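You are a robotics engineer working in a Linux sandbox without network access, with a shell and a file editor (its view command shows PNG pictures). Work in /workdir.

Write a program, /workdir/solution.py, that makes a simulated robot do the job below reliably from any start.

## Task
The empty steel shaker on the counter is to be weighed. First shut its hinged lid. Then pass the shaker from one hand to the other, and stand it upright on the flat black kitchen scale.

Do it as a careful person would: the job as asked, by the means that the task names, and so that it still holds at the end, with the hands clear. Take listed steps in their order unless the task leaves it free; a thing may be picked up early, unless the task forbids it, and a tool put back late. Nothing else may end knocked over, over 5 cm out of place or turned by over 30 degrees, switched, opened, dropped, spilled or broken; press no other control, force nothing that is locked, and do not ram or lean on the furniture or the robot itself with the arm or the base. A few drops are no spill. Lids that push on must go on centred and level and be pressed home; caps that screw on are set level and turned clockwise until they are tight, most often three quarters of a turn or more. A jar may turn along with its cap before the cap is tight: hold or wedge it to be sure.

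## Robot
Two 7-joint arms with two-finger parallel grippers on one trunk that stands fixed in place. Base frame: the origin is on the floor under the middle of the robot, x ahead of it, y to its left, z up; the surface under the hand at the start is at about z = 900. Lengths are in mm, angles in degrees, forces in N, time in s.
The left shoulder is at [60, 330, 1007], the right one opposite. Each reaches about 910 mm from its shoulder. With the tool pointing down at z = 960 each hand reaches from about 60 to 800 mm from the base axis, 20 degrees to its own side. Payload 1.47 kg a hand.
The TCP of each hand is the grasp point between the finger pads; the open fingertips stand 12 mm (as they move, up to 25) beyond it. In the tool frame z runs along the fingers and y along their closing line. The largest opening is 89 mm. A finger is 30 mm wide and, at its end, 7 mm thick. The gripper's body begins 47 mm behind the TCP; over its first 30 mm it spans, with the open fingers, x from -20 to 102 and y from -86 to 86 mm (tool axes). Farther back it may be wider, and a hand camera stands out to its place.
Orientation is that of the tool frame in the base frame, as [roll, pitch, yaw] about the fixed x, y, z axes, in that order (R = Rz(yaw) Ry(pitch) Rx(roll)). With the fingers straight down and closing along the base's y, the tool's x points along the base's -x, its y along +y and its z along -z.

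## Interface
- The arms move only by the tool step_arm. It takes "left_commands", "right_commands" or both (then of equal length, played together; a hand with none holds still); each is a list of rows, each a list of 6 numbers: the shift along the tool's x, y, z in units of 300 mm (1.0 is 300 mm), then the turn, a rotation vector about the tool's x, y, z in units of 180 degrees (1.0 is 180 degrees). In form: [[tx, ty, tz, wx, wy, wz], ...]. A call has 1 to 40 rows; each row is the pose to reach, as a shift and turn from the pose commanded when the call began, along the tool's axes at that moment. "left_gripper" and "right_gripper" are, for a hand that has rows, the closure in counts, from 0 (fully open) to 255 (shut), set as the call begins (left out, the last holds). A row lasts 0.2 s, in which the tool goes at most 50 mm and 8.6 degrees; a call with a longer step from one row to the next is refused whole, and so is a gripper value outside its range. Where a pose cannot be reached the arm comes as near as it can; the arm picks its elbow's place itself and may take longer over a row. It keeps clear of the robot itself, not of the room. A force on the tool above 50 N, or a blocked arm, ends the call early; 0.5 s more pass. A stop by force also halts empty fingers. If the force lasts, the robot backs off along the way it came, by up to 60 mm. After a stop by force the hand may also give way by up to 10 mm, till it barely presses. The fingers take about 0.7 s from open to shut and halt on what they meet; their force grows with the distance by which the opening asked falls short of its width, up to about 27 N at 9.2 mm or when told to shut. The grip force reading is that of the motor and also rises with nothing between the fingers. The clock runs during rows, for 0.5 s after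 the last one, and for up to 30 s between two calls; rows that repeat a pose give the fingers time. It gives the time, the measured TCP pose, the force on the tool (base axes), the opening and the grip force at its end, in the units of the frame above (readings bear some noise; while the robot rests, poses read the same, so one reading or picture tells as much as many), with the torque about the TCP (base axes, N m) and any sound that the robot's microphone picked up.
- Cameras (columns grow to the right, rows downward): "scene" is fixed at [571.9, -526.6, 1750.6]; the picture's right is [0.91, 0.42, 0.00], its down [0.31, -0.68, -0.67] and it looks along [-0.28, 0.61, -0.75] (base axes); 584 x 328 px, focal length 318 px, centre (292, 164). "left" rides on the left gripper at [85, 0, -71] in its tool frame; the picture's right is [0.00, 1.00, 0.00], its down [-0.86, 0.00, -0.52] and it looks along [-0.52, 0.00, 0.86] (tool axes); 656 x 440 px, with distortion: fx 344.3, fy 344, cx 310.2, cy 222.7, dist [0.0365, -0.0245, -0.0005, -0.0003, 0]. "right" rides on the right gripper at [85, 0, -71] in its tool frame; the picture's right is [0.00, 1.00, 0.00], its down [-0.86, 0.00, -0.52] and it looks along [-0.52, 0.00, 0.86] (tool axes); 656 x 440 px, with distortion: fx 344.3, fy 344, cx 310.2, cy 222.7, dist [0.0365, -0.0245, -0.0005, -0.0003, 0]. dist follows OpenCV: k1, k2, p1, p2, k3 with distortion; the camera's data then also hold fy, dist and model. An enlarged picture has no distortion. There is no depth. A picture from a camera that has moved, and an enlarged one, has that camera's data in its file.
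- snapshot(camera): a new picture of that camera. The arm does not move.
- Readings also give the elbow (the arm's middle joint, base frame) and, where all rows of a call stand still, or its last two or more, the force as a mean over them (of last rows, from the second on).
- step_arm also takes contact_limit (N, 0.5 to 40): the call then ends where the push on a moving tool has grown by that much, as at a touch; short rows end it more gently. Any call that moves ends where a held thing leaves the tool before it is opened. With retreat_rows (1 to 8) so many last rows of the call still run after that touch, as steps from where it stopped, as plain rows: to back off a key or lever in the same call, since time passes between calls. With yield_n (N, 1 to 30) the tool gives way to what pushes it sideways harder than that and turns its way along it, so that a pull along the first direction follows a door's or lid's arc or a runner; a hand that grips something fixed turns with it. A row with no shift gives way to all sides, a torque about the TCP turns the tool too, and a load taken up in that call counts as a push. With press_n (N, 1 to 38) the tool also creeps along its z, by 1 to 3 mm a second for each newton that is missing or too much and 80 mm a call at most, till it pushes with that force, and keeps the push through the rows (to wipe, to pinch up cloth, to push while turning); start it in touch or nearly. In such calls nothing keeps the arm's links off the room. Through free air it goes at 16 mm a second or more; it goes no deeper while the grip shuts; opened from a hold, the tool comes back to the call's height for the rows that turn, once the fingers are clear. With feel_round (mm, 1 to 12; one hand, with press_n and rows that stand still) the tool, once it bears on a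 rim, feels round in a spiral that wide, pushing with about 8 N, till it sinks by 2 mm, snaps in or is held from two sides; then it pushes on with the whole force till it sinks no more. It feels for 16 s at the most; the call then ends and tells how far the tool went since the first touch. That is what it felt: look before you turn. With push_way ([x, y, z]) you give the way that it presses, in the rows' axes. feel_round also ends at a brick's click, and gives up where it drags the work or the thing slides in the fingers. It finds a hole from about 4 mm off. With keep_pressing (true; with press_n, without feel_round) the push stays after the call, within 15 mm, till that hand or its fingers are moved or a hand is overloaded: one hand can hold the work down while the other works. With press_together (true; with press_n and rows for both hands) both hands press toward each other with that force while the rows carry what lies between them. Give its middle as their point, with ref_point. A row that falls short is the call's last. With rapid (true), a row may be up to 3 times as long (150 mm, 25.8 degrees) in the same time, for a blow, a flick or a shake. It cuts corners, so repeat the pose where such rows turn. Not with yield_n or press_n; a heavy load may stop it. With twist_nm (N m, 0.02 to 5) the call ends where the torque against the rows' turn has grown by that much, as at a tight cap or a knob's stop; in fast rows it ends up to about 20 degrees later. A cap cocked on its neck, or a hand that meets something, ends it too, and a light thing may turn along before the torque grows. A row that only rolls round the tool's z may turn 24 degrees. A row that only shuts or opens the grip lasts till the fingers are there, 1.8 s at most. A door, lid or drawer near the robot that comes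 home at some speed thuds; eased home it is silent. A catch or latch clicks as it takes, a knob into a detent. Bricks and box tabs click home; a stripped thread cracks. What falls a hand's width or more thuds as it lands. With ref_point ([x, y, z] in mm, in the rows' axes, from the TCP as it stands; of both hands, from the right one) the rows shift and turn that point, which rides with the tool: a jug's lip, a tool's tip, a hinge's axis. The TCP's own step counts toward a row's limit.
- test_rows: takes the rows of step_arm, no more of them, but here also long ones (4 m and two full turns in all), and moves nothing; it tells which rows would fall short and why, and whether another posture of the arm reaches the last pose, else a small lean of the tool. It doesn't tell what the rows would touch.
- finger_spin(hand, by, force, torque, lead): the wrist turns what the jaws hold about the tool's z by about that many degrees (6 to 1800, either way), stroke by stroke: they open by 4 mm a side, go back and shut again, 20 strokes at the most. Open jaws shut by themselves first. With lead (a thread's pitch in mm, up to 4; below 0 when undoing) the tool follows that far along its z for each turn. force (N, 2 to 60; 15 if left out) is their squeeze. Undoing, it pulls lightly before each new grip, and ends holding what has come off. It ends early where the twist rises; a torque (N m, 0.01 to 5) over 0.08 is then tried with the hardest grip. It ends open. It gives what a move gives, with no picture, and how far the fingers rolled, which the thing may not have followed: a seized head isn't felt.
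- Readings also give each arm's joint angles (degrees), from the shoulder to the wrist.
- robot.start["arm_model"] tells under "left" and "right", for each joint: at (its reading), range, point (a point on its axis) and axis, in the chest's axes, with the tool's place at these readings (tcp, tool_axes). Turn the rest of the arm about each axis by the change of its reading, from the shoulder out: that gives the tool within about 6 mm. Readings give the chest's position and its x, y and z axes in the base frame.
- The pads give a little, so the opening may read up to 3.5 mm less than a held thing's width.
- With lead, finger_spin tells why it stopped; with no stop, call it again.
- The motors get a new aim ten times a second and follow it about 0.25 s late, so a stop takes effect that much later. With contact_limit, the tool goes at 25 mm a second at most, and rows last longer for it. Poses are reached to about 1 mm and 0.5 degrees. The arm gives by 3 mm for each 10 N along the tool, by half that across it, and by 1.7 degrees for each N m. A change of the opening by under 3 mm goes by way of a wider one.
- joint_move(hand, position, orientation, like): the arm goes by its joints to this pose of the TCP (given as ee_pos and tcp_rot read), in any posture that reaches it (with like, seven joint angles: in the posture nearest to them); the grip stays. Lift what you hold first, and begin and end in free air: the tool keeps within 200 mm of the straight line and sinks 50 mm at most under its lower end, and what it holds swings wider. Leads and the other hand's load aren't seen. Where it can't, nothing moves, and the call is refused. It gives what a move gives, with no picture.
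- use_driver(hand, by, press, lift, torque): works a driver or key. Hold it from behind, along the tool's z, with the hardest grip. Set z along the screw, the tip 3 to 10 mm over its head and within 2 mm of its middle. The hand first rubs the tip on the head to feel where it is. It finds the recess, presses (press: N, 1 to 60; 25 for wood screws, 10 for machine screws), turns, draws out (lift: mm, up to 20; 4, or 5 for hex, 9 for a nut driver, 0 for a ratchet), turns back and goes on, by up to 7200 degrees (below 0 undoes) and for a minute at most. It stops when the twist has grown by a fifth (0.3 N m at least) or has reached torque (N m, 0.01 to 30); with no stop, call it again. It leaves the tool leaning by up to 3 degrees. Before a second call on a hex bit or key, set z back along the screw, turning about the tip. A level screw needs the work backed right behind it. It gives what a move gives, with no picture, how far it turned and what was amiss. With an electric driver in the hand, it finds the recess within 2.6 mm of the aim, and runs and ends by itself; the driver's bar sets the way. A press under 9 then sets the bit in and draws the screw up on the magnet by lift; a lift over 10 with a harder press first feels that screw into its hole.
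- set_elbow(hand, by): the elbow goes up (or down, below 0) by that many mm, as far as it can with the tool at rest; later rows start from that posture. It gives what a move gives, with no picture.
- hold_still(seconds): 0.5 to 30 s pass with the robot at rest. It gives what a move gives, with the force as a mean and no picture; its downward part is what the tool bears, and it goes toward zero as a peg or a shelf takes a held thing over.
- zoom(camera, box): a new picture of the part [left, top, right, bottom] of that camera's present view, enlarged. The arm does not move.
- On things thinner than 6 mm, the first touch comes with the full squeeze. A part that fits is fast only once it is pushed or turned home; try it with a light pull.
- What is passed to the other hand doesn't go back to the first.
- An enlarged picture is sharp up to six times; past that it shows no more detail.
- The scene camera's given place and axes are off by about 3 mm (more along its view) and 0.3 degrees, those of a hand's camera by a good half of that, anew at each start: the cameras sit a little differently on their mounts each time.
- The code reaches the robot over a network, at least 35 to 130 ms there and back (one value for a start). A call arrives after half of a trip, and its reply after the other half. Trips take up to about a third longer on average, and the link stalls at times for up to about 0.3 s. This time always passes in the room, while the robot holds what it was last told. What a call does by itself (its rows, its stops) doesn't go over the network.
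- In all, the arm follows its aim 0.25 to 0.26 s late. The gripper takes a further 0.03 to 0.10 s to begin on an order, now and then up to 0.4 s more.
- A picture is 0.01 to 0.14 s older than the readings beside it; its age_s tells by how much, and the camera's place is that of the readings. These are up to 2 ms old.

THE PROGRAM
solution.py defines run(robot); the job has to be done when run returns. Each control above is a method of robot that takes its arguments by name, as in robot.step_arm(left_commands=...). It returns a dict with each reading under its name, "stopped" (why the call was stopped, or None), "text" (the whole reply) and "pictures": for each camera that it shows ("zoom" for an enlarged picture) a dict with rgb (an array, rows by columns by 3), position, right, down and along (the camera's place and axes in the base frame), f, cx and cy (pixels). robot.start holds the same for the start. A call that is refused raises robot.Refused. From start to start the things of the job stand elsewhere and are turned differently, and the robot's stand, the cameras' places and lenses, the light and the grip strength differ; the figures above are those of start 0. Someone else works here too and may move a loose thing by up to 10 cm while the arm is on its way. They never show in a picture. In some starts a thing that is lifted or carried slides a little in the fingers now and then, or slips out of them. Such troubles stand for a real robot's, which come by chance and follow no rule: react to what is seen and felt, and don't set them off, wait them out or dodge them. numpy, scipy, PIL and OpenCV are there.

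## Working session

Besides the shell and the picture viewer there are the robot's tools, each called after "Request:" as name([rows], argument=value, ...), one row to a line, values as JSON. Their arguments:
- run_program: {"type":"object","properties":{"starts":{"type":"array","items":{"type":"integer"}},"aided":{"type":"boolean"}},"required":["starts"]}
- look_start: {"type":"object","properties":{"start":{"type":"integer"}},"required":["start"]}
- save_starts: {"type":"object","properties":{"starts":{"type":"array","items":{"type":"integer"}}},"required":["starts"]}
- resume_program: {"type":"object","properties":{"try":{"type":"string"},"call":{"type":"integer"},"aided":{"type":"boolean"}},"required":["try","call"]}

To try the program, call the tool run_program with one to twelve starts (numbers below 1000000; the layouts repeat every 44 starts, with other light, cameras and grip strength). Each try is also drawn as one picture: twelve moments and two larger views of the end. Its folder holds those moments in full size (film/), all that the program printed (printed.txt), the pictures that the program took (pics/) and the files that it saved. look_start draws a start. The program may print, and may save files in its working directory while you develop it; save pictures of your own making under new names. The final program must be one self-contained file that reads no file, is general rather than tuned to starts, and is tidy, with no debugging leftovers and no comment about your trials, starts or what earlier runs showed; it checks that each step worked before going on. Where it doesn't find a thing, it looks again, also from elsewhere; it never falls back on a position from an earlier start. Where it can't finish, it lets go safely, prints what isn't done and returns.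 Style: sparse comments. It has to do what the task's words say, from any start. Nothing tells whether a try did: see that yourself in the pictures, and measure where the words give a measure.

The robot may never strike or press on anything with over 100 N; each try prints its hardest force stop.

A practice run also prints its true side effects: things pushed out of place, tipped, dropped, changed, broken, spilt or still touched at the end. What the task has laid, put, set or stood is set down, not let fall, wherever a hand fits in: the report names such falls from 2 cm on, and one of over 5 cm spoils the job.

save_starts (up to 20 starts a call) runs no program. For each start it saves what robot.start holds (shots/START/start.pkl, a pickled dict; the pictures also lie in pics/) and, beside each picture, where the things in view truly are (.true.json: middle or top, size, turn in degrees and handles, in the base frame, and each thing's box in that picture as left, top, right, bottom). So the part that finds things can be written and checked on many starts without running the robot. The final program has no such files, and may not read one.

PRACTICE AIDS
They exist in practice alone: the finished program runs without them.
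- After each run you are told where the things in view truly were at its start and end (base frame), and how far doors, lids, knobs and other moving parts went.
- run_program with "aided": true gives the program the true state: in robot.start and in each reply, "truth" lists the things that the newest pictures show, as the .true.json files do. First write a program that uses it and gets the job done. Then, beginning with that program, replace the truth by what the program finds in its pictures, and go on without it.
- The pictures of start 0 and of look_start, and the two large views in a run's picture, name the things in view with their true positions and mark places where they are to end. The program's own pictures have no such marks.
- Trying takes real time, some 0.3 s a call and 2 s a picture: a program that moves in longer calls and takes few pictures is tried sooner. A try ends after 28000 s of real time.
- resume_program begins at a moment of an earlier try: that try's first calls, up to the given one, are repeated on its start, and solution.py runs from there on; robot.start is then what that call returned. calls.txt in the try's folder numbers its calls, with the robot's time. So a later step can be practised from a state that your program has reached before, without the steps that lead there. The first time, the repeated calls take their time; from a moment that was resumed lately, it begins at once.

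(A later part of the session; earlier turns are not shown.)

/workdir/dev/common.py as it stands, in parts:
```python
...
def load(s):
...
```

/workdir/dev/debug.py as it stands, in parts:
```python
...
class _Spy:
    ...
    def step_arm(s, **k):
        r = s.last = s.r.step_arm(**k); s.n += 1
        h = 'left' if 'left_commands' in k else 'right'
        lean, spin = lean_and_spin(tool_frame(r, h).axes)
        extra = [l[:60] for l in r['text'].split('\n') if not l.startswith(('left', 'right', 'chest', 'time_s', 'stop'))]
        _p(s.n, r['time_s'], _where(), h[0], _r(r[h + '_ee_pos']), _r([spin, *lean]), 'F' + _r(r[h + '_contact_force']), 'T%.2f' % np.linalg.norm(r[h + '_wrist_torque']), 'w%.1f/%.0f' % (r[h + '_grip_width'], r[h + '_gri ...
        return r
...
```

```bash
cd /workdir; cat dev/control.py; cat dev/debug.py; cat dev/build.sh; cat dev/brief.py
```

```text
# ---------------------------------------------------------------- arms

OPEN, SHUT = 89.0, 0.0
FINGERTIP = 25.0
WRIST_BACK, WRIST_SIDE, ARM_LENGTH = 247.0, 76.0, 630.0
POINTING_DOWN = np.diag([1.0, -1.0, -1.0])


class Trouble(Exception):
    pass


def lean_and_spin(axes):
    """Splits a tool orientation into a lean off the vertical and the heading of its camera side."""
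    hinge = np.cross(-UP, axes[:, 2])
    size = np.linalg.norm(hinge)
    lean = hinge * np.degrees(np.arctan2(size, -axes[2, 2])) / max(size, 1e-9)
    return lean[:2], heading(turn(-lean) @ axes[:, 0])


def tool_at(origin, spin, lean=(0.0, 0.0)):
    return Frame(origin, turn((*lean, 0.0)) @ turn(spin * UP) @ POINTING_DOWN)


def backed_off(tool, by):
    return tool.shifted(-by * tool.axes[:, 2])


class Rig:
    def __init__(self, robot):
        self.robot = robot
        self.reading = robot.start
        self.mounts = {hand: self.mount_error(hand) for hand in HANDS}

    def mount_error(self, hand):
        """How far the hand's camera sits from its given place, judged by where it sees the fingers."""
        tool = tool_frame(self.reading, hand)
        view = View(self.reading["pictures"][hand], [])
        fit = refine([view], finger_outline, Sighting(tool), UNTURNED, (6, 5, 4, 3, 2, 1.5, 1))
        error = -tool.into(fit.frame.origin)
        return error if fit.match > 0.6 and np.linalg.norm(error) < 8 else np.zeros(3)

    def step(self, **order):
        self.reading = self.robot.step_arm(**order)
        return not self.reading["stopped"]

    def rest(self, seconds):
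        self.reading = self.robot.hold_still(seconds=seconds)

    def view(self, camera, reply):
        correction = tool_frame(self.reading, camera).axes @ self.mounts[camera] if camera in HANDS else 0.0
        return View(reply["pictures"][camera], hand_boxes(self.reading, camera), correction)

    def look(self, *cameras):
        return [self.view(camera, self.robot.snapshot(camera=camera)) for camera in cameras]


class Arm:
    def __init__(self, rig, name):
        self.rig, self.name = rig, name
        self.side = 1 if name == "left" else -1
        model = rig.reading["arm_model"][name]
        self.shoulder = np.add(rig.reading["chest position"], model["point"][0])
        self.roll_sign = -np.sign(np.dot(model["axis"][6], model["tool_axes"][2]))

    @property
    def tool(self):
        return tool_frame(self.rig.reading, self.name)

    @property
    def width(self):
        return self.rig.reading[self.name + "_grip_width"]

    @property
    def load(self):
        return -self.rig.reading[self.name + "_contact_force"][2]

    def bearing(self, tool):
        return heading(backed_off(tool, WRIST_BACK).origin - self.shoulder)

    def spare_reach(self, tool):
        x, y, z = backed_off(tool, WRIST_BACK).into(self.shoulder)
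        return ARM_LENGTH - np.hypot(np.hypot(x, y) - WRIST_SIDE, z)

    def leaning(self, tools, pivots):
        """The poses, all leaned about their pivots as far as the farthest one needs to be in reach."""
        hinge = toward(self.bearing(tools[0]) - 90)
        for angle in range(0, 41, 2):
            leaned = [about(pivot, angle * hinge) @ tool for tool, pivot in zip(tools, pivots)]
            if min(map(self.spare_reach, leaned)) > 15:
                break
        return leaned

    def order(self, rows, opening=None, **options):
        options[self.name + "_commands"] = np.array(rows, float).tolist()
        if opening is not None:
            options[self.name + "_gripper"] = round(255 * (1 - opening / OPEN))
        return self.rig.step(**options)

    def grip(self, opening):
        self.order(np.zeros((1, 6)), opening)

    def waypoints(self, goals, unwind):
        """Rows of position, lean and spin; with unwind the spin goes the way that the wrist's range allows."""
        spin = self.bearing(self.tool) + self.roll_sign * self.rig.reading[self.name + "_joint angles"][6]
        rows = []
        for tool in (self.tool, *goals):
            lean, wanted = lean_and_spin(tool.axes)
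            spin += wrap(wanted - spin)
            roll = spin - self.bearing(tool)
            if rows and unwind and abs(roll) > 183:
                spin += wrap(roll) - roll
            rows.append([*tool.origin, *lean, spin])
        return np.array(rows)

    def move(self, *goals, step=35.0, unwind=False, **options):
        """Goes through the poses with an eased start and end; False if it was stopped."""
        knots = self.waypoints(goals, unwind)
        legs = np.diff(knots, axis=0)
        legs = np.maximum(np.linalg.norm(legs[:, :3], axis=1) / step, np.linalg.norm(legs[:, 3:], axis=1) / 7.0)
        marks = np.r_[0, np.cumsum(legs + 1e-6)]
        count = int(np.ceil(marks[-1])) + 2
        pace = np.minimum(np.minimum(np.arange(1, count + 1), np.arange(count, 0, -1)), 3)
        path = np.array([np.interp(np.cumsum(pace) / pace.sum() * marks[-1], marks, k) for k in knots.T]).T
        poses = [tool_at(p[:3], p[5], p[3:5]) for p in path]
        base = self.tool
        for first in range(0, count, 40):
            part = poses[first:first + 40]
            steps = [base.inverse() @ pose for pose in part]
            rows = [[*s.origin / 300, *Rot.from_matrix(s.axes).as_rotvec() / np.pi] for s in steps]
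            if not self.order(rows, **options):
                return False
            base = part[-1]
        return True

    def go(self, *goals, **options):
        """A move through free air, which has to arrive."""
        self.move(*goals, **options)
        if distance(self.tool, goals[-1]) > 8:
            self.move(goals[-1], **options)
        if distance(self.tool, goals[-1]) > 25:
            raise Trouble(f"the {self.name} hand did not get where it was sent")

    def feel_to(self, goal, limit=6.0):
        """A slow, exact move that gives up at a touch."""
        free = self.move(goal, step=6, contact_limit=limit)
        if free and np.linalg.norm(self.tool.origin - goal.origin) > 1.2:
            free = self.move(goal, step=6, contact_limit=limit)
        return free and np.linalg.norm(self.tool.origin - goal.origin) < 4


# ---------------------------------------------------------------- the job

CARRY_HEIGHT = 42.0
WEIGHT = 10.0
POST_WIDTH, BLOCK_WIDTH = 32.0, 42.0
PRESS_POINT = np.array([-32.0, 0.0, 134.0])
FOOT = [(-45.0, 0.0, 0.0), (97.0, 0.0, 0.0)]
GOOD_MATCH = 0.55


def over_shaker(x, z):
    """Tool pose in the shaker's frame: fingers down, astride the handle, camera on the can's side."""
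    return tool_at((x, 0.0, z), 180.0)


POST_GRIP = over_shaker(59.5, 110.0)


def block_grip(slant):
    return tool_at((70.5, 0.0, 46.0), 0.0, (0.0, slant))


def clear(sighting):
    return sighting.match > GOOD_MATCH and sighting.seen > 60


def around(frame, half=150.0):
    return [(c - half, c + half) for c in frame.origin[:2]]


def with_middle_at(point, yaw):
    return upright(point - turn(yaw * UP) @ SHAKER_MIDDLE, yaw)


class Job:
    def __init__(self, robot):
        self.rig = Rig(robot)
        self.arms = [Arm(self.rig, name) for name in HANDS]
        self.giver = self.taker = self.holder = None
        self.shaker = self.lid = self.scale = self.in_hand = None
        self.latched = self.passed = self.placed = False

    # ---- finding things

    def survey(self):
        views = [self.rig.view(camera, self.rig.reading) for camera in ("scene", *HANDS)]
        for post in ((340, 200), (300, 420), (420, 280), None):
            shaker, scale = search_shaker(views), search_scale(views)
            if clear(shaker) and clear(scale):
                break
            if post is None:
                raise Trouble("the scale was not found" if clear(shaker) else "the shaker was not found")
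            for arm in sorted(self.arms, key=lambda a: a.side * a.tool.origin[1]):
                arm.go(Frame((post[0], arm.side * post[1], COUNTER + 370), arm.tool.axes))
            views = self.rig.look("scene", *HANDS)
        self.shaker, self.lid, self.scale = shaker.frame, LID_OPEN, scale.frame
        self.giver, self.taker = self.arms if self.shaker.origin[1] > self.scale.origin[1] else self.arms[::-1]

    def watch(self, arm, point):
        """Points the hand's camera at a spot on the counter, from the hand's own side."""
        tool = tool_at(point + (-30, arm.side * 190, 290), arm.side * 90, (-arm.side * 10, 0))
        arm.go(*arm.leaning([tool], [point]), unwind=True, opening=OPEN)

    def find_scale(self, arm):
        for cameras in ((arm.name,), ("scene", *HANDS)):
            views = self.rig.look(*cameras)
            for view in views:
                view.blocks.append((self.shaker, [BLOCK, POST, ((-42, -42, 0), (42, 42, 135))]))
            found = refine(views, scale_outline, Sighting(self.scale), STANDING)
            if found.match < 0.75:
                found = search_scale(views, around(self.scale, 168))
            if clear(found):
                self.scale = found.frame
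                return
        raise Trouble("the scale was lost from sight")

    def find_shaker(self, arm):
        """Finds the shaker standing free, near where it last was or else anywhere."""
        lids = (0.0,) if self.latched else (LID_OPEN, LID_ON_CATCH, 0.0)
        first, every = HANDS if self.passed else (arm.name,), ("scene", *HANDS)
        for cameras, area in ((first, around(self.shaker)), (every, around(self.shaker)), (every, WORK_AREA)):
            views = self.rig.look(*cameras)
            found = search_shaker(views, area, COUNTER, lids)
            if self.passed:
                on_scale = search_shaker(views, around(self.scale, 100), COUNTER + SCALE[2], lids)
                found = max(found, on_scale, key=lambda fit: fit.match)
                askew = track_shaker(views, self.shaker, LOOSE)
                if askew.frame.tilt > 4 and askew.match > found.match:
                    found = askew
            if clear(found):
                self.shaker, self.lid = found.frame, found.lid
                return
        raise Trouble("the shaker was not found standing")

    def inspect(self, arm):
        """Looks at the shaker from just above it, until it is seen where it was expected."""
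        for _ in range(5):
            expected = self.shaker
            tool = expected @ over_shaker(-10, 300 if self.lid == LID_OPEN else 235)
            arm.go(*arm.leaning([tool], [expected.out((0, 0, 120))]), unwind=True, opening=OPEN)
            self.find_shaker(arm)
            if distance(expected, self.shaker) < 15:
                return
        raise Trouble("the shaker was never seen twice in the same place")

    # ---- the lid

    def fingertip_poses(self, points):
        tools = [self.shaker @ over_shaker(x, z + FINGERTIP) for x, _, z in points]
        return self.giver.leaning(tools, self.shaker.out(points))

    def tip_lid(self):
        """Sweeps the shut fingers against the lid's back until it lies on its catch."""
        sweep = [HINGE + turn((0, angle, 0)) @ (-85, 0, 4) + (10, 0, 0) for angle in (90, 75, 60, 45)]
        above, *stroke, away = self.fingertip_poses([(112, 0, 275), (112, 0, 218), *sweep, (0, 0, 275)])
        self.giver.go(above, opening=SHUT)
        if self.giver.move(*stroke, step=8, contact_limit=8):
            self.giver.go(away)
        else:
            self.giver.go(backed_off(self.giver.tool, 60))

    def press_lid(self, force):
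        """Presses the lid into its catch; True if it was heard, or both felt and seen, to be home."""
        arm, before = self.giver, self.shaker
        high, near, deep = self.fingertip_poses([PRESS_POINT + rise * UP for rise in (70, 30, -6)])
        arm.go(high, near, opening=SHUT)
        clicked = level = False
        if not arm.move(deep, step=3, contact_limit=3):
            clicked = "click" in self.rig.reading["text"]
            arm.order(np.zeros((14, 6)), press_n=force)
            clicked |= "click" in self.rig.reading["text"]
            level = before.into(arm.tool.out((0, 0, FINGERTIP)))[2] < PRESS_POINT[2] + 5
        arm.go(high)
        self.inspect(arm)
        return clicked or (level and self.lid == 0 and distance(before, self.shaker) < 8)

    def shut_lid(self):
        self.inspect(self.giver)
        force = 15
        for _ in range(7):
            if self.lid == LID_OPEN:
                self.tip_lid()
                self.inspect(self.giver)
            elif self.press_lid(force):
                self.latched = True
                return
            else:
                force += 3
        raise Trouble("the lid's catch did not take")

    # ---- holding and carrying

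    def take_hold(self, arm):
        self.holder, self.in_hand = arm, arm.tool.inverse() @ self.shaker

    def check_hold(self):
        """Measures how the shaker sits in the fingers; True if it hangs clear of the counter."""
        arm = self.holder
        self.shaker = arm.tool @ self.in_hand
        if arm.width < POST_WIDTH - 6:
            return False
        found = track_shaker(self.rig.look(*HANDS), self.shaker)
        if not clear(found):
            return False
        self.shaker = found.frame
        self.take_hold(arm)
        return self.shaker.out(FOOT)[:, 2].min() > COUNTER + 6

    def pick_up(self, arm):
        """Takes the standing shaker by the post under its hinge and lifts it."""
        self.inspect(arm)
        arm.go(self.shaker @ backed_off(POST_GRIP, 70), opening=70)
        found = refine(self.rig.look(arm.name), shaker_outline, Sighting(self.shaker), STANDING)
        if not clear(found) or distance(found.frame, self.shaker) > 5:
            return False
        self.shaker = found.frame
        if arm.feel_to(self.shaker @ POST_GRIP):
            found = refine(self.rig.look(arm.name), shaker_outline, Sighting(self.shaker), STANDING)
            if found.match > GOOD_MATCH and distance(found.frame, self.shaker) < 5:
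                arm.grip(SHUT)
                if abs(arm.width - POST_WIDTH) < 3:
                    self.take_hold(arm)
                    arm.move(arm.tool.shifted((COUNTER + CARRY_HEIGHT - self.shaker.origin[2]) * UP), step=8)
                    if arm.load > 0.7 * WEIGHT:
                        return True
                    self.set_down()
                    return False
                arm.grip(70)
        arm.go(backed_off(arm.tool, 75), step=20)
        return False

    def carry(self, point, yaw):
        """Brings the shaker's middle, level, to the point; it stops as soon as the load changes."""
        arm = self.holder
        free = arm.move(with_middle_at(point, yaw) @ self.in_hand.inverse(), step=15, unwind=True, contact_limit=5)
        return free and arm.load > 0.7 * WEIGHT

    def set_down(self):
        """Lowers the shaker until what is under it bears it, lets go and backs off."""
        arm = self.holder
        for _ in range(3):
            if arm.load < -1 or arm.width < POST_WIDTH - 6:
                break
            room = (arm.tool @ self.in_hand).out(FOOT)[:, 2].max() - COUNTER + 3
            if arm.move(arm.tool.shifted(-max(room, 0) * UP), step=2, contact_limit=max(arm.load, 0) + 2):
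                break
        self.shaker = arm.tool @ self.in_hand
        arm.grip(OPEN)
        self.holder = None
        arm.go(backed_off(arm.tool, 80), step=20)

    # ---- the hand-over

    def meeting_point(self):
        """A spot over bare counter beside the scale, within reach of both hands."""
        side = self.giver.side
        corners = self.scale.out([(x * SCALE[0], y * SCALE[1], 0) for x in (-1, 1) for y in (-1, 1)])
        y = side * max((side * corners[:, 1]).max() + 105, 60)
        return np.array([min(self.scale.origin[0], 520), y, COUNTER + CARRY_HEIGHT])

    def hand_over(self, most_tilt):
        giver, taker = self.giver, self.taker
        if not self.check_hold() or self.shaker.tilt > most_tilt:
            return False
        grip = block_grip(42 + 0.7 * self.shaker.tilt)
        taker.go(self.shaker @ backed_off(grip, 150), self.shaker @ backed_off(grip, 75), opening=OPEN)
        if self.check_hold() and taker.feel_to(self.shaker @ grip):
            aimed_at = self.shaker
            if self.check_hold() and distance(aimed_at, self.shaker) < 6:
                taker.grip(SHUT)
                if abs(taker.width - BLOCK_WIDTH) < 3 and self.check_hold():
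                    self.take_hold(taker)
                    giver.grip(70)
                    self.passed = True
                    giver.go(backed_off(giver.tool, 75), step=20)
                    return True
                taker.grip(OPEN)
        taker.go(backed_off(taker.tool, 80), step=20)
        return False

    def pass_shaker(self):
        for attempt in range(8):
            if not self.pick_up(self.giver):
                continue
            self.find_scale(self.taker)
            if self.carry(self.meeting_point(), 90 * self.taker.side) and self.hand_over(8 + 3 * attempt):
                return
            self.watch(self.taker, self.scale.origin)
            self.check_hold()
            self.set_down()
        raise Trouble("the shaker could not be handed over")

    # ---- the scale

    def bring_over_pan(self):
        """Carries the shaker until it is seen hanging over the pan's middle; False if the hold fails."""
        yaw = self.scale.yaw + 90 * round(wrap(90 * self.taker.side - self.scale.yaw) / 90)
        for _ in range(6):
            if not self.check_hold() or self.shaker.tilt > 20:
                return False
            middle = self.shaker.out(SHAKER_MIDDLE)
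            if np.linalg.norm((self.scale.out(PAN) - middle)[:2]) < 40:
                self.find_scale(self.giver)
            goal = np.r_[self.scale.out(PAN)[:2], COUNTER + CARRY_HEIGHT]
            if np.linalg.norm((goal - middle)[:2]) < 6:
                return True
            level = with_middle_at(np.r_[middle[:2], goal[2]], self.shaker.yaw)
            self.taker.move(level @ self.in_hand.inverse(), step=6)
            if not self.carry(goal, yaw) and self.taker.load < 0.7 * WEIGHT:
                self.check_hold()
                return False
        return False

    def stands_on_pan(self):
        self.watch(self.taker, self.shaker.out(SHAKER_MIDDLE))
        self.find_shaker(self.taker)
        self.find_scale(self.taker)
        off = self.scale.into(self.shaker.out(SHAKER_MIDDLE)) - PAN
        return np.abs(off[:2]).max() < 14 and abs(off[2]) < 5 and self.shaker.tilt < 4

    def place(self):
        for _ in range(7):
            if self.holder or self.pick_up(self.taker):
                self.watch(self.giver, np.r_[(self.shaker.origin + self.scale.origin)[:2] / 2, COUNTER])
                self.bring_over_pan()
                self.set_down()
                if self.stands_on_pan():
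                    self.placed = True
                    return
        raise Trouble("the shaker could not be stood on the pan")

    def work(self):
        self.survey()
        self.watch(self.taker, self.scale.origin)
        self.shut_lid()
        self.pass_shaker()
        self.place()

    def let_go(self):
        if self.holder:
            self.set_down()
        for arm in self.arms:
            if arm.tool.origin[2] < COUNTER + 220:
                arm.grip(OPEN)
                arm.move(backed_off(arm.tool, 120), step=10, contact_limit=15)

    def undone(self):
        steps = (("shutting the lid", self.latched), ("passing the shaker to the other hand", self.passed),
                 ("standing it on the scale", self.placed))
        return ", ".join(name for name, done in steps if not done)


def run(robot):
    job = Job(robot)
    try:
        job.work()
    except (Trouble, robot.Refused) as trouble:
        print(f"Not done: {job.undone()} ({trouble}).")
        try:
            job.let_go()
        except (Trouble, robot.Refused) as more:
            print(f"The hands could not be fully withdrawn ({more}).")
    else:
        print("Done: the lid is shut, and the shaker has changed hands and stands on the scale.")


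import pickle as _pk, sys as _sys
_real_run = run
_OUT = []; _PICS = []; _TRUTH = {}
def _p(*a): _OUT.append(' '.join(str(x) for x in a))
def _where():
    f = _sys._getframe(2); names = []
    while f:
        if isinstance(f.f_locals.get('self'), Job): names.append(f.f_code.co_name)
        f = f.f_back
    return '<'.join(names[:2])
def _r(v, n=0): return '[' + ' '.join(f'{x:.{n}f}' for x in v) + ']'
class _Spy:
    def __init__(s, r): s.r = r; s.start = r.start; s.Refused = r.Refused; s.last = r.start; s.n = 0
    def step_arm(s, **k):
        r = s.last = s.r.step_arm(**k); s.n += 1
        h = 'left' if 'left_commands' in k else 'right'
        lean, spin = lean_and_spin(tool_frame(r, h).axes)
        extra = [l[:60] for l in r['text'].split('\n') if not l.startswith(('left', 'right', 'chest', 'time_s', 'stop'))]
        _p(s.n, r['time_s'], _where(), h[0], _r(r[h + '_ee_pos']), _r([spin, *lean]), 'F' + _r(r[h + '_contact_force']), 'T%.2f' % np.linalg.norm(r[h + '_wrist_torque']), 'w%.1f/%.0f' % (r[h + '_grip_width'], r[h + '_grip_force']), _r(r[h + '_joint angles']), ('STOP ' + r['stopped'].split(':', 1)[-1][:50]) if r['stopped'] else '', *extra)
        return r
    def hold_still(s, **k):
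        s.n += 1; s.last = s.r.hold_still(**k); return s.last
    def snapshot(s, camera):
        r = s.r.snapshot(camera=camera); s.n += 1
        _TRUTH.update({t['name']: t for t in r.get('truth', [])})
        pic = dict(r['pictures'][camera]); pic['rgb'] = cv2.imencode('.png', pic['rgb'])[1]
        _PICS.append((s.n, _where(), camera, pic, {k: v for k, v in s.last.items() if k not in ('pictures', 'truth')}, dict(_TRUTH)))
        return r
    def __getattr__(s, k): return getattr(s.r, k)
def _spy(name):
    f = globals()[name]
    def g(*a, **k):
        r = f(*a, **k)
        if isinstance(_sys._getframe(1).f_locals.get('self'), Job):
            scale = name == 'search_scale' or a[1:2] and a[1] is scale_outline
            e = ''
            if scale and 'kitchen scale pan' in _TRUTH: e = 'ERR' + _r(r.frame.out(PAN) - _TRUTH['kitchen scale pan']['top'], 1)
            if not scale and 'steel shaker' in _TRUTH:
                t = _TRUTH['steel shaker']; T = upright((0, 0, 0), t['yaw']) @ Frame((0, 0, 0), turn((0, -t['tilt'], 0)))
                T = T.shifted(np.array(t['centre']) - T.out((26, 0, 65)))
                e = 'ERR' + _r(T.into(r.frame.out((60, 0, 80))) - (60, 0, 80), 1) + ' %.1f true tilt %d lid %s' % (wrap(r.frame.yaw - t['yaw']), t['tilt'], _TRUTH.get('shaker lid', {}).get('now'))
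            _p('    >', _where(), 'scale' if scale else name, len(a[0]), _r(r.frame.out(PAN if scale else SHAKER_MIDDLE), 1), 'yaw %.1f tilt %.1f lid %d m %.2f/%d' % (r.frame.yaw, r.frame.tilt, r.lid, r.match, r.seen), e)
        return r
    globals()[name] = g
for _n in ('refine', 'search_scale', 'search_shaker', 'track_shaker'): _spy(_n)
def run(robot):
    _TRUTH.update({t['name']: t for t in robot.start.get('truth', [])})
    try: _real_run(_Spy(robot))
    finally:
        open('log.txt', 'w').write('\n'.join(_OUT) + '\n'); _pk.dump(_PICS, open('pics.pkl', 'wb'))
#!/bin/sh
cd /workdir/dev; cat vision.py control.py "$@" > ../solution.py; python3 -c "import sys; sys.path.insert(0,'/workdir'); import solution"
import sys,glob,re
for d in sorted(glob.glob(f'/workdir/runs/{sys.argv[1]}*'),key=lambda x:int(x.split('start')[1])):
    L=open(d+'/log.txt').read().split('\n'); print('==',d.split('/')[-1],open(d+'/printed.txt').read().strip()[-150:])
    for l in L:
        if len(sys.argv)>2 and re.search(sys.argv[2],l): print(re.sub(r'<\w+|the force on the tool | true','',re.sub(r'\[[-\d ]{15,}\] ?$','',l)).strip()[:170])
```

```bash
cd /workdir; cat runs/009_start0/log.txt | cut -c1-220 | tail -55; cat runs/009_start0/printed.txt
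```

```text
    > survey<work search_shaker 3 [405.5 232.8 900.0] yaw -136.1 tilt 0.0 lid 100 m 0.83/818 ERR[-0.3 0.4 -0.0] -0.1 true tilt 0 lid 100.0
    > survey<work scale 3 [461.0 -148.2 918.0] yaw 0.1 tilt 0.0 lid 0 m 0.80/428 ERR[1.0 1.8 0.0]
1 14.6 watch<work r [412 -338 1191] [-88 10 -0] F[1 -0 0] T0.07 w88.8/0 [14 -20 -16 99 4 100 87] 
2 15.4 watch<work r [413 -337 1190] [-90 10 0] F[0 -0 -1] T0.02 w88.8/0 [14 -20 -16 99 5 100 89] 
3 22.8 inspect<shut_lid l [431 258 1200] [44 0 0] F[-0 -0 -1] T0.02 w88.9/0 [17 -14 -5 92 -1 102 56] 
    > find_shaker<inspect search_shaker 1 [405.0 232.1 900.0] yaw -136.9 tilt 0.0 lid 100 m 0.83/301 ERR[0.6 0.2 -0.0] -0.9 true tilt 0 lid 100.0
5 25.0 tip_lid<shut_lid l [341 171 1199] [43 0 -0] F[0 0 0] T0.03 w0.2/22 [25 -24 3 101 1 102 71] 
6 32.2 tip_lid<shut_lid l [417 243 1124] [43 0 0] F[0 0 -0] T0.05 w0.2/22 [20 -20 -5 111 -2 89 59] 
7 33.8 tip_lid<shut_lid l [424 252 1200] [43 -0 -0] F[1 1 0] T0.05 w0.2/22 [20 -15 -6 94 -1 101 57] 
8 35.0 inspect<shut_lid l [431 257 1199] [43 0 -0] F[0 0 -0] T0.01 w88.7/0 [19 -14 -6 93 -2 101 56] 
    > find_shaker<inspect search_shaker 1 [405.3 232.8 900.0] yaw -138.4 tilt 0.0 lid 7 m 0.86/243 ERR[-0.1 -1.1 0.0] -2.4 true tilt 0 lid 6.9
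10 37.3 press_lid<shut_lid l [448 271 1089] [42 0 0] F[1 -0 -1] T0.05 w0.1/22 [18 -17 -8 114 -2 83 53] 
11 40.0 press_lid<shut_lid l [449 271 1067] [41 0 0] F[-0 1 1] T0.06 w0.1/22 [20 -17 -10 117 -3 79 53] STOP  the force on the tool changed by as much as was a
12 43.4 press_lid<shut_lid l [448 271 1058] [41 -0 -0] F[-3 2 16] T0.33 w0.1/21 [20 -17 -10 119 -3 78 52]  heard: click
13 45.0 press_lid<shut_lid l [449 270 1119] [42 0 0] F[-0 0 0] T0.07 w0.1/22 [20 -16 -9 108 -2 88 53] 
14 46.2 press_lid<shut_lid l [449 272 1130] [42 0 0] F[-0 -1 1] T0.02 w0.1/22 [20 -16 -9 106 -2 89 53] 
15 47.3 inspect<press_lid l [433 256 1134] [42 0 -0] F[-0 0 -1] T0.04 w88.8/0 [20 -18 -7 107 -2 90 55] 
    > find_shaker<inspect search_shaker 1 [405.1 232.0 900.0] yaw -137.4 tilt 0.0 lid 0 m 0.89/228 ERR[-0.1 -0.7 0.0] -1.4 true tilt 0 lid -0.0
17 49.0 inspect<pick_up l [431 257 1136] [42 0 -0] F[0 1 0] T0.02 w88.8/0 [20 -18 -7 107 -2 90 56] 
    > find_shaker<inspect search_shaker 1 [405.2 232.4 900.0] yaw -137.3 tilt 0.0 lid 0 m 0.92/230 ERR[-0.4 -1.0 0.0] -1.3 true tilt 0 lid -0.0
19 50.9 pick_up<pass_shaker l [379 210 1080] [43 0 -0] F[0 1 0] T0.01 w69.8/0 [22 -27 -1 124 -1 83 64] 
    > pick_up<pass_shaker refine 1 [405.5 231.9 900.0] yaw -136.9 tilt 0.0 lid 0 m 0.92/102 ERR[-0.3 -0.2 0.0] -0.9 true tilt 0 lid -0.0
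21 54.8 pick_up<pass_shaker l [381 209 1011] [43 -0 0] F[-0 0 0] T0.03 w69.8/0 [22 -26 -1 135 0 72 64] 
    > pick_up<pass_shaker refine 1 [405.5 231.8 900.0] yaw -136.7 tilt 0.0 lid 0 m 0.94/72 ERR[-0.2 0.0 0.0] -0.7 true tilt 0 lid -0.0
23 56.1 pick_up<pass_shaker l [381 208 1011] [43 -0 0] F[-5 0 2] T0.11 w31.9/28 [22 -26 -1 135 0 72 64] 
24 58.3 pick_up<pass_shaker l [381 209 1052] [43 -0 1] F[-0 0 -11] T0.23 w31.9/26 [23 -26 -2 128 -0 79 64] 
    > find_scale<pass_shaker scale 1 [460.0 -149.4 918.0] yaw -0.3 tilt 0.0 lid 0 m 0.88/164 ERR[0.0 0.6 0.0]
26 66.8 carry<pass_shaker l [443 26 1053] [90 0 -0] F[-1 0 -10] T0.22 w31.9/27 [24 2 15 101 -1 77 129] 
    > check_hold<hand_over track_shaker 2 [443.6 62.0 943.8] yaw -90.3 tilt 0.3 lid 0 m 0.94/261 ERR[0.6 0.1 1.1] -0.3 true tilt 1 lid -0.0
29 70.3 hand_over<pass_shaker r [443 -34 1045] [-90 42 -0] F[0 0 1] T0.02 w88.8/0 [28 -12 -4 127 47 55 89] 
    > check_hold<hand_over track_shaker 2 [443.7 63.1 943.8] yaw -90.1 tilt 1.1 lid 0 m 0.95/231 ERR[0.6 0.4 0.5] -0.1 true tilt 1 lid -0.0
32 74.8 hand_over<pass_shaker r [443 18 989] [-90 43 -0] F[-0 0 -0] T0.07 w88.8/0 [31 -4 -0 128 55 45 84] 
    > check_hold<hand_over track_shaker 2 [444.0 62.6 943.5] yaw -90.1 tilt 0.7 lid 0 m 0.92/165 ERR[0.4 0.6 1.1] -0.1 true tilt 0 lid -0.0
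35 77.2 hand_over<pass_shaker r [444 18 988] [-90 43 -0] F[1 -1 0] T0.11 w42.0/27 [31 -4 -0 128 56 45 84] 
    > check_hold<hand_over track_shaker 2 [444.3 64.2 942.9] yaw -90.1 tilt 1.2 lid 0 m 0.93/122 ERR[-0.6 -0.0 0.2] -0.1 true tilt 0 lid -0.0
38 79.4 hand_over<pass_shaker l [443 26 1054] [90 0 -0] F[-0 -0 -1] T0.02 w69.7/0 [24 2 15 101 -1 77 129] 
39 81.2 hand_over<pass_shaker l [443 25 1128] [90 0 -0] F[0 -0 0] T0.03 w69.7/0 [24 4 15 87 -1 90 129] 
40 83.2 watch<place l [412 160 1191] [90 -10 -0] F[0 -1 0] T0.03 w89.3/0 [16 -16 3 98 10 95 110] 
    > check_hold<bring_over_pan track_shaker 2 [444.1 62.5 901.8] yaw -90.0 tilt 0.6 lid 0 m 0.82/368 ERR[0.2 0.7 1.5] 0.0 true tilt 0 lid -0.0
43 85.0 set_down<place r [443 18 989] [-90 44 -0] F[0 0 0] T0.32 w42.0/27 [31 -4 -0 128 56 45 83] STOP  the force on the tool changed by as much as was a
44 86.2 set_down<place r [443 18 989] [-90 44 -0] F[0 -0 1] T0.22 w42.0/27 [31 -4 -0 129 56 45 83] STOP  the force on the tool changed by as much as was a
45 87.4 set_down<place r [443 18 989] [-90 44 -0] F[-0 0 -0] T0.03 w88.8/0 [31 -4 -0 129 56 45 83] 
46 89.4 set_down<place r [443 -38 1047] [-90 44 -0] F[-0 0 0] T0.01 w88.8/0 [27 -13 -4 128 49 56 87] 
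47 91.4 watch<stands_on_pan r [413 -125 1192] [-90 10 -0] F[0 -1 -1] T0.04 w88.8/0 [21 -13 3 95 10 94 115] 
    > find_shaker<stands_on_pan search_shaker 2 [443.4 61.9 900.0] yaw -91.0 tilt 0.0 lid 0 m 0.83/618 ERR[0.0 -0.2 0.0] -1.0 true tilt 0 lid -0.0
    > find_shaker<stands_on_pan search_shaker 2 [383.9 -52.3 918.0] yaw 60.8 tilt 0.0 lid 0 m 0.27/623 ERR[50.6 -42.5 18.0] 150.8 true tilt 0 lid -0.0
    > find_shaker<stands_on_pan track_shaker 2 [443.9 63.0 901.0] yaw -90.9 tilt 0.5 lid 0 m 0.83/619 ERR[-0.5 -0.1 0.8] -0.9 true tilt 0 lid -0.0
    > find_scale<stands_on_pan scale 1 [459.5 -149.8 918.0] yaw -0.4 tilt 0.0 lid 0 m 0.87/99 ERR[-0.5 0.2 0.0]
51 99.8 inspect<pick_up r [461 73 1138] [81 5 1] F[21 -23 2] T3.54 w88.8/0 [32 21 17 64 -2 94 -34] 
52 100.5 inspect<pick_up r [461 73 1138] [81 5 1] F[22 -22 2] T3.55 w88.8/0 [32 21 17 64 -2 94 -34] 
Not done: standing it on the scale (the right hand did not get where it was sent).
```

```bash
cd /workdir; cat runs/009_start12/log.txt | cut -c1-220 | tail -32; python3 dev/brief.py 009 'STOP'
```

```text
20 54.5 pick_up<pass_shaker l [415 -61 1079] [124 -0 -0] F[1 0 -1] T0.06 w70.6/0 [32 10 18 86 -4 83 174] 
    > pick_up<pass_shaker refine 1 [396.5 -33.5 900.0] yaw -54.5 tilt 0.0 lid 0 m 0.92/103 ERR[1.3 1.2 0.0] 0.5 true tilt 0 lid -0.0
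22 58.3 pick_up<pass_shaker l [416 -61 1011] [125 0 0] F[-0 1 0] T0.03 w70.6/0 [32 11 18 97 -3 73 175] 
    > pick_up<pass_shaker refine 1 [396.4 -34.2 900.0] yaw -55.3 tilt 0.0 lid 0 m 0.97/78 ERR[1.8 0.3 0.0] -0.3 true tilt 0 lid -0.0
24 59.8 pick_up<pass_shaker l [416 -61 1011] [126 0 0] F[0 -2 1] T0.15 w31.9/22 [32 11 18 97 -3 73 176] 
25 62.0 pick_up<pass_shaker l [416 -61 1052] [126 -0 0] F[-0 0 -10] T0.17 w31.9/22 [32 10 18 91 -3 80 175] 
    > find_scale<pass_shaker scale 1 [459.3 -265.4 918.0] yaw 0.1 tilt 0.0 lid 0 m 0.93/164 ERR[1.3 0.6 0.0]
27 66.5 carry<pass_shaker l [441 26 1053] [90 -0 0] F[0 0 -9] T0.18 w31.9/22 [24 2 15 101 -0 78 129] 
    > check_hold<hand_over track_shaker 2 [441.7 50.4 939.2] yaw -90.1 tilt 6.5 lid 0 m 0.85/268 ERR[1.3 0.8 2.0] -0.1 true tilt 6 lid -0.0
30 70.9 hand_over<pass_shaker r [442 -37 1047] [-90 40 0] F[-0 -1 0] T0.02 w88.9/0 [18 -12 5 126 46 58 91] 
    > check_hold<hand_over track_shaker 2 [441.6 46.6 937.8] yaw -89.9 tilt 8.7 lid 0 m 0.94/268 ERR[1.8 0.7 1.7] 0.1 true tilt 9 lid -0.0
33 75.4 hand_over<pass_shaker r [442 11 991] [-90 38 0] F[-0 -0 0] T0.03 w88.9/0 [22 -5 10 127 48 46 91] 
    > check_hold<hand_over track_shaker 2 [441.7 42.6 935.7] yaw -89.8 tilt 10.8 lid 0 m 0.91/182 ERR[1.8 0.9 0.5] 0.2 true tilt 12 lid -0.0
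36 77.8 hand_over<pass_shaker r [442 10 990] [-90 38 0] F[-1 0 -0] T0.13 w42.0/22 [22 -5 10 127 48 46 91] 
    > check_hold<hand_over track_shaker 2 [442.3 43.7 934.8] yaw -89.9 tilt 10.6 lid 0 m 0.91/140 ERR[0.9 1.2 -0.2] 0.1 true tilt 12 lid -0.0
39 79.6 hand_over<pass_shaker l [441 26 1053] [90 -0 0] F[0 -1 1] T0.04 w69.5/0 [24 2 15 101 -0 78 129] 
40 81.3 hand_over<pass_shaker l [441 26 1128] [90 -0 0] F[1 0 0] T0.05 w69.5/0 [24 4 15 86 -1 90 129] 
41 82.9 watch<place l [411 92 1189] [90 -10 -0] F[0 1 0] T0.04 w88.7/0 [19 -11 8 94 11 92 118] 
    > check_hold<bring_over_pan track_shaker 2 [442.3 36.2 929.6] yaw -89.9 tilt 22.1 lid 0 m 0.80/252 ERR[2.0 1.1 2.9] 0.1 true tilt 23 lid -0.0
44 88.6 set_down<place r [442 10 954] [-90 38 0] F[0 -1 -0] T0.19 w42.0/22 [22 -2 10 130 52 42 85] STOP  the force on the tool changed by as much as was a
45 89.8 set_down<place r [442 10 954] [-90 38 0] F[0 0 -0] T0.19 w42.0/22 [22 -2 10 130 52 42 85] STOP  the force on the tool changed by as much as was a
46 91.0 set_down<place r [442 10 954] [-90 38 0] F[-0 -1 1] T0.18 w42.0/22 [22 -2 10 130 52 42 85] STOP  the force on the tool changed by as much as was a
47 92.2 set_down<place r [442 10 954] [-90 38 0] F[-0 0 -0] T0.03 w89.1/0 [22 -2 10 129 51 42 86] 
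48 94.1 set_down<place r [442 -40 1017] [-90 38 0] F[0 -1 -0] T0.03 w89.1/0 [18 -11 6 128 45 54 89] 
49 96.3 watch<stands_on_pan r [412 -154 1186] [-90 10 0] F[-0 -0 -0] T0.05 w89.1/0 [11 -16 7 98 12 94 110] 
    > find_shaker<stands_on_pan search_shaker 2 [442.6 51.2 900.0] yaw -90.2 tilt 0.0 lid 0 m 0.81/619 ERR[0.8 0.5 0.0] -0.2 true tilt 0 lid -0.0
    > find_shaker<stands_on_pan search_shaker 2 [447.6 -196.8 918.0] yaw -0.1 tilt 0.0 lid 0 m 0.21/508 ERR[214.9 39.6 18.0] 89.9 true tilt 0 lid -0.0
    > find_shaker<stands_on_pan track_shaker 2 [443.1 37.0 904.8] yaw -90.7 tilt 7.4 lid 0 m 0.69/623 ERR[4.4 0.3 8.6] -0.7 true tilt 0 lid -0.0
    > find_scale<stands_on_pan scale 1 [459.9 -266.2 918.0] yaw 0.3 tilt 0.0 lid 0 m 1.00/38 ERR[1.9 -0.2 0.0]
    > find_scale<stands_on_pan scale 3 [459.8 -266.7 918.0] yaw 0.2 tilt 0.0 lid 0 m 0.92/366 ERR[1.8 -0.7 0.0]
56 104.3 inspect<pick_up r [450 36 1145] [59 6 -0] F[12 -22 2] T3.11 w89.1/0 [26 10 18 76 1 89 -16] 
57 105.1 inspect<pick_up r [450 36 1145] [59 6 -0] F[12 -21 1] T3.06 w89.1/0 [26 10 18 76 1 89 -16] 
== 009_start0 Not done: standing it on the scale (the right hand did not get where it was sent).
11 40.0 press_lid l [449 271 1067] [41 0 0] F[-0 1 1] T0.06 w0.1/22 [20 -17 -10 117 -3 79 53] STOP  changed by as much as was a
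43 85.0 set_down r [443 18 989] [-90 44 -0] F[0 0 0] T0.32 w42.0/27 [31 -4 -0 128 56 45 83] STOP  changed by as much as was a
44 86.2 set_down r [443 18 989] [-90 44 -0] F[0 -0 1] T0.22 w42.0/27 [31 -4 -0 129 56 45 83] STOP  changed by as much as was a
== 009_start4 Done: the lid is shut, and the shaker has changed hands and stands on the scale.
11 34.3 press_lid l [392 173 1067] [173 -0 0] F[-0 0 1] T0.02 w0.0/22 [63 -26 -30 122 -13 82 -150] STOP  changed by as much as was a
12 36.3 press_lid l [391 173 1058] [173 -0 0] F[1 0 1] T0.05 w0.0/22 [63 -26 -30 123 -13 80 -150] STOP  passed its limit at 50 N (t heard: click
48 93.2 set_down r [506 -185 965] [-90 44 -0] F[-1 -1 -1] T0.11 w42.0/28 [3 0 -3 125 50 66 64] STOP  changed by as much as was a
49 94.4 set_down r [506 -185 965] [-90 44 -0] F[-1 3 -0] T0.05 w42.0/28 [3 0 -3 125 50 66 63] STOP  changed by as much as was a
50 95.7 set_down r [506 -185 965] [-90 44 -0] F[-0 1 1] T0.07 w42.0/28 [3 0 -3 125 50 66 63] STOP  changed by as much as was a
== 009_start6 Done: the lid is shut, and the shaker has changed hands and stands on the scale.
11 38.7 press_lid l [541 228 1067] [-6 -0 -0] F[-1 0 1] T0.06 w0.0/23 [23 2 -11 98 0 80 6] STOP  changed by as much as was a
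33 71.1 carry l [457 149 1055] [41 -0 -1] F[-0 -1 2] T0.09 w39.7/1 [20 -9 4 112 1 76 64] STOP  changed by as much as was a
71 130.8 set_down r [507 -270 969] [-91 44 -1] F[1 1 0] T0.37 w42.0/27 [-8 1 -4 122 46 73 59] STOP  changed by as much as was a
72 132.1 set_down r [507 -270 969] [-92 44 -1] F[0 0 0] T0.27 w42.0/28 [-8 1 -4 123 46 73 59] STOP  changed by as much as was a
73 133.4 set_down r [507 -270 969] [-92 44 -1] F[-1 0 -1] T0.29 w42.0/28 [-8 1 -4 123 46 73 59] STOP  changed by as much as was a
== 009_start11 Done: the lid is shut, and the shaker has changed hands and stands on the scale.
12 43.3 press_lid l [484 558 1067] [126 -0 0] F[-0 -0 2] T0.02 w0.0/14 [-4 0 -24 100 0 80 98] STOP  changed by as much as was a
48 106.8 set_down r [459 -25 965] [-90 44 -0] F[-1 1 -0] T0.14 w42.1/20 [22 -3 2 130 59 48 75] STOP  changed by as much as was a
49 107.8 set_down r [459 -25 965] [-90 44 -0] F[1 3 0] T0.26 w42.1/20 [22 -3 2 130 59 48 75] STOP  changed by as much as was a
50 108.6 set_down r [459 -25 965] [-90 44 -0] F[-1 -0 -0] T0.24 w42.1/20 [22 -3 2 130 59 48 75] STOP  changed by as much as was a
== 009_start12 Not done: standing it on the scale (the right hand did not get where it was sent).
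12 43.2 press_lid l [362 15 1067] [127 0 -0] F[0 -1 2] T0.05 w0.0/16 [30 -9 15 110 2 79 171] STOP  changed by as much as was a
44 88.6 set_down r [442 10 954] [-90 38 0] F[0 -1 -0] T0.19 w42.0/22 [22 -2 10 130 52 42 85] STOP  changed by as much as was a
45 89.8 set_down r [442 10 954] [-90 38 0] F[0 0 -0] T0.19 w42.0/22 [22 -2 10 130 52 42 85] STOP  changed by as much as was a
46 91.0 set_down r [442 10 954] [-90 38 0] F[-0 -1 1] T0.18 w42.0/22 [22 -2 10 130 52 42 85] STOP  changed by as much as was a
== 009_start30 Done: the lid is shut, and the shaker has changed hands and stands on the scale.
19 54.5 press_lid l [374 475 1067] [176 0 0] F[0 -0 2] T0.05 w0.0/21 [-60 -30 27 125 13 82 138] STOP  changed by as much as was a
20 56.0 press_lid l [374 475 1058] [176 0 0] F[-0 0 1] T0.03 w0.0/21 [-60 -30 28 126 13 81 138] STOP  passed its limit at 50 N (t heard: click
54 110.8 set_down r [459 44 964] [-90 45 -0] F[0 1 0] T0.25 w42.0/27 [24 3 9 125 60 42 80] STOP  changed by as much as was a
55 111.8 set_down r [459 44 964] [-90 45 -0] F[-1 -1 1] T0.12 w42.0/26 [24 3 9 125 60 42 80] STOP  changed by as much as was a
56 112.7 set_down r [459 44 964] [-90 45 -0] F[-0 -1 0] T0.10 w42.0/27 [24 3 9 125 60 42 80] STOP  changed by as much as was a
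```

```bash
cd /workdir; head -14 runs/009_start4/calls.txt | cut -c1-160; cat > dev/exp_press.py <<'EOF'


def run(robot):
    for i in range(34):
        r = robot.step_arm(left_commands=[[0,0,0.5/300,0,0,0]]*2)
        print(i, r['left_ee_pos'][2], r['left_contact_force'], r['left_wrist_torque'], r['stopped'], 'click' in r['text'])
        if r['stopped'] or 'click' in r['text']: break
EOF
dev/build.sh exp_press.py
cat dev/common.py; cat dev/vt.py; python3 - <<'EOF'
import sys; sys.path.insert(0,'/workdir/dev')
from common import *
import numpy as np
out=[]
for s in range(32):
    st,t=load(s)
    sh=t['steel shaker']; c=np.array(sh['centre'][:2]); y=np.radians(sh['yaw'])
    post=c+34*np.array([np.cos(y),np.sin(y)])
    sho=np.add(st['chest position'],st['arm_model']['left']['point'][0])
    out.append((int(np.linalg.norm(post-sho[:2])),s,c.round().tolist(),round(sh['yaw']),np.round(t['kitchen scale pan']['top'][:2]).tolist(),round(sho[2])))
for o in sorted(out)[-8:]+sorted(out)[:3]: print(o)
EOF
```

```text
1 14.4 s step_arm
2 15.2 s step_arm
3 17.0 s step_arm
4 17.1 s snapshot
5 19.3 s step_arm
6 26.5 s step_arm
7 28.1 s step_arm
8 29.4 s step_arm
9 29.5 s snapshot
10 31.7 s step_arm
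11 34.3 s step_arm
12 36.3 s step_arm
13 37.9 s step_arm
14 39.1 s step_arm
import pickle, json, numpy as np, cv2, glob
def load(s):
    d=pickle.load(open(f'/workdir/shots/{s}/start.pkl','rb'))
    T={}
    for c in ('scene','left','right'):
        for t in json.load(open(f'/workdir/shots/{s}/pics/000_{c}.true.json'))['things']:
            e=T.setdefault(t['name'],dict(t,boxes={}))
            if 'box' in t: e['boxes'][c]=t['box']
    return d,T
from common import *
import vision as V, time, sys
def true_frame(T):
    sh=T['steel shaker']; f=V.upright((0,0,0),sh['yaw'])@V.Frame((0,0,0),V.turn((0,-sh['tilt'],0)))
    return f.shifted(np.array(sh['centre'])-f.out((26,0,65)))
def draw(pic,view,shape,s,k=2,col=(0,255,0),im=None):
    if im is None: im=cv2.resize(pic['rgb'],None,fx=k,fy=k,interpolation=cv2.INTER_CUBIC)
    P,N=view.outline(shape,s.frame,s.lid); px=(view.project(P)[0]+.5)*k-.5
    for p in px: cv2.circle(im,(int(round(p[0])),int(round(p[1]))),1,col,-1)
    return im,px
def err(s,f):
    return np.round(f.into(s.frame.out((60,0,80)))-(60,0,80),1), np.round(V.Rot.from_matrix(f.axes.T@s.frame.axes).as_rotvec(degrees=True),1)
def one(s):
    d,T=load(s); t=time.time()
    views=[V.View(p,V.hand_boxes(d,c)) for c,p in d['pictures'].items()]
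    a=V.search_shaker(views); t1=time.time(); b=V.search_scale(views)
    e=err(a,true_frame(T))
    return f"{s} {e[0][:2]} {e[1][2]} lid {a.lid} m {a.match:.2f} {a.seen} | {np.round(b.frame.out(V.PAN)-T['kitchen scale pan']['top'],1)[:2]} {b.frame.yaw:.1f} m {b.match:.2f} {b.seen} t {t1-t:.1f} {time.time()-t1:.1f}"
if __name__=='__main__':
    from multiprocessing import Pool
    with Pool(2) as p:
        for r in p.imap(one,range(32)): print(r)
(472, 22, [471.0, 34.0], 147, [508.0, -313.0], 1007)
(472, 28, [499.0, 208.0], 46, [458.0, -239.0], 1007)
(499, 11, [516.0, 512.0], -56, [458.0, 18.0], 1007)
(508, 25, [549.0, 386.0], 69, [508.0, -49.0], 1007)
(527, 12, [395.0, -33.0], -55, [458.0, -266.0], 1007)
(544, 26, [511.0, 44.0], -107, [551.0, -150.0], 1007)
(558, 24, [512.0, 53.0], -65, [558.0, -209.0], 1007)
(605, 21, [590.0, 116.0], -14, [558.0, -261.0], 1007)
(320, 19, [364.0, 425.0], -72, [458.0, 69.0], 1007)
(342, 0, [405.0, 233.0], -136, [460.0, -150.0], 1007)
(343, 8, [383.0, 385.0], 74, [458.0, 53.0], 1007)
```

Request:
resume_program(try="009_start4", call=11)

```text
start 4: the program ran to its end; ended at 56 s after 22 calls; force stops 0; side effects: shaker lid is still touched; picture: runs/010_start4/film.png
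truly, at the start (base frame, mm): shaker lid middle [482.0, 159.0, 1088.0], turned to 100.0 degrees (shut 0.0, open 100.0); steel shaker middle [449.0, 164.0, 965.0], turned -9.0 degrees; kitchen scale pan top [508.0, -143.0, 918.0], turned -90.0 degrees; kitchen scale middle [490.0, -143.0, 909.0], turned -90.0 degrees; kitchen scale tare button middle [404.0, -198.0, 919.0], slid to -0.0 (shut 0.0, open 2.0); lane four send button middle [661.0, -12.0, 902.0], slid to -0.0 (shut 0.0, open 2.0)
truly, at the end (base frame, mm): shaker lid middle [430.0, 167.0, 1027.0], turned to -0.0 degrees (shut 0.0, open 100.0); steel shaker middle [449.0, 164.0, 965.0], turned -9.0 degrees; kitchen scale pan top [508.0, -143.0, 918.0], turned -90.0 degrees; kitchen scale tare button middle [404.0, -198.0, 919.0], slid to -0.0 (shut 0.0, open 2.0); lane three send button middle [657.0, 220.0, 902.0], slid to -0.0 (shut 0.0, open 2.0); kitchen scale middle [490.0, -143.0, 909.0], turned -90.0 degrees; sponge middle [420.0, -560.0, 916.0]; lane four send button middle [661.0, -12.0, 902.0], slid to -0.0 (shut 0.0, open 2.0); lane five send button middle [679.0, -244.0, 902.0], slid to -0.0 (shut 0.0, open 2.0); lane two send button middle [671.0, 452.0, 902.0], slid to -0.0 (shut 0.0, open 2.0)
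truly, parts that move: shaker lid turns from 0 (shut) to 100 (open) degrees: 100 at the start, -0 to 100 on the way, -0 at the end; kitchen scale tare button slides from 0 (shut) to 2 (open) mm: -0 at the start, -0 to -0 on the way, -0 at the end; lane four send button slides from 0 (shut) to 2 (open) mm: -0 at the start, -0 to -0 on the way, -0 at the end; lane five send button slides from 0 (shut) to 2 (open) mm: -0 at the start, -0 to -0 on the way, -0 at the end; lane six send button slides from 0 (shut) to 2 (open) mm: -0 at the start, -0 to -0 on the way, -0 at the end; lane three send button slides from 0 (shut) to 2 (open) mm: -0 at the start, -0 to -0 on the way, -0 at the end; lane two send button slides from 0 (shut) to 2 (open) mm: -0 at the start, -0 to -0 on the way, -0 at the end
0 1067.4 [-0.2, -0.1, 0.0] [-0.01, -0.01, -0.01] None False
1 1067.2 [1.1, 0.4, 1.7] [0.03, -0.04, 0.03] None False
2 1067.2 [1.3, 1.9, 1.6] [0.01, -0.05, 0.0] None False
3 1067.1 [0.4, 1.2, 3.3] [0.0, -0.02, 0.02] None False
4 1066.8 [0.0, 1.3, 4.4] [0.01, -0.05, 0.03] None False
5 1066.8 [-1.4, 1.3, 4.1] [0.02, -0.04, -0.02] None False
6 1066.5 [-0.1, 1.4, 6.0] [0.04, -0.07, 0.04] None False
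7 1066.5 [-1.3, 1.6, 6.0] [0.02, -0.05, -0.01] None False
8 1066.5 [-1.4, 1.2, 6.0] [0.03, -0.08, 0.08] None False
9 1066.2 [-1.1, 1.2, 7.5] [0.04, -0.06, 0.02] None False
10 1066.2 [-0.5, 2.5, 8.1] [0.02, -0.07, 0.03] None False
11 1066.1 [-3.0, 3.0, 8.7] [0.08, -0.03, 0.02] None False
12 1066.0 [-2.2, 3.7, 9.6] [0.07, -0.08, -0.02] None False
13 1066.0 [-2.3, 3.4, 9.1] [0.07, -0.08, 0.03] None False
14 1066.0 [-3.5, 2.5, 9.4] [0.04, -0.06, 0.0] None False
15 1065.6 [-4.1, 2.8, 10.3] [0.03, -0.08, 0.05] None False
16 1064.0 [-4.3, 2.6, 10.7] [0.02, -0.1, 0.06] None False
17 1064.0 [-3.5, 2.3, 11.7] [0.04, -0.09, 0.1] None False
18 1064.0 [-3.0, 3.2, 11.4] [0.04, -0.13, 0.03] None False
19 1063.1 [-4.6, 1.6, 11.7] [-0.02, -0.06, 0.04] None False
20 1063.1 [-5.3, 1.6, 11.3] [-0.01, -0.06, -0.02] None False
21 1058.3 [-3.1, 2.1, 6.2] [0.06, 0.0, 0.04] None True
```

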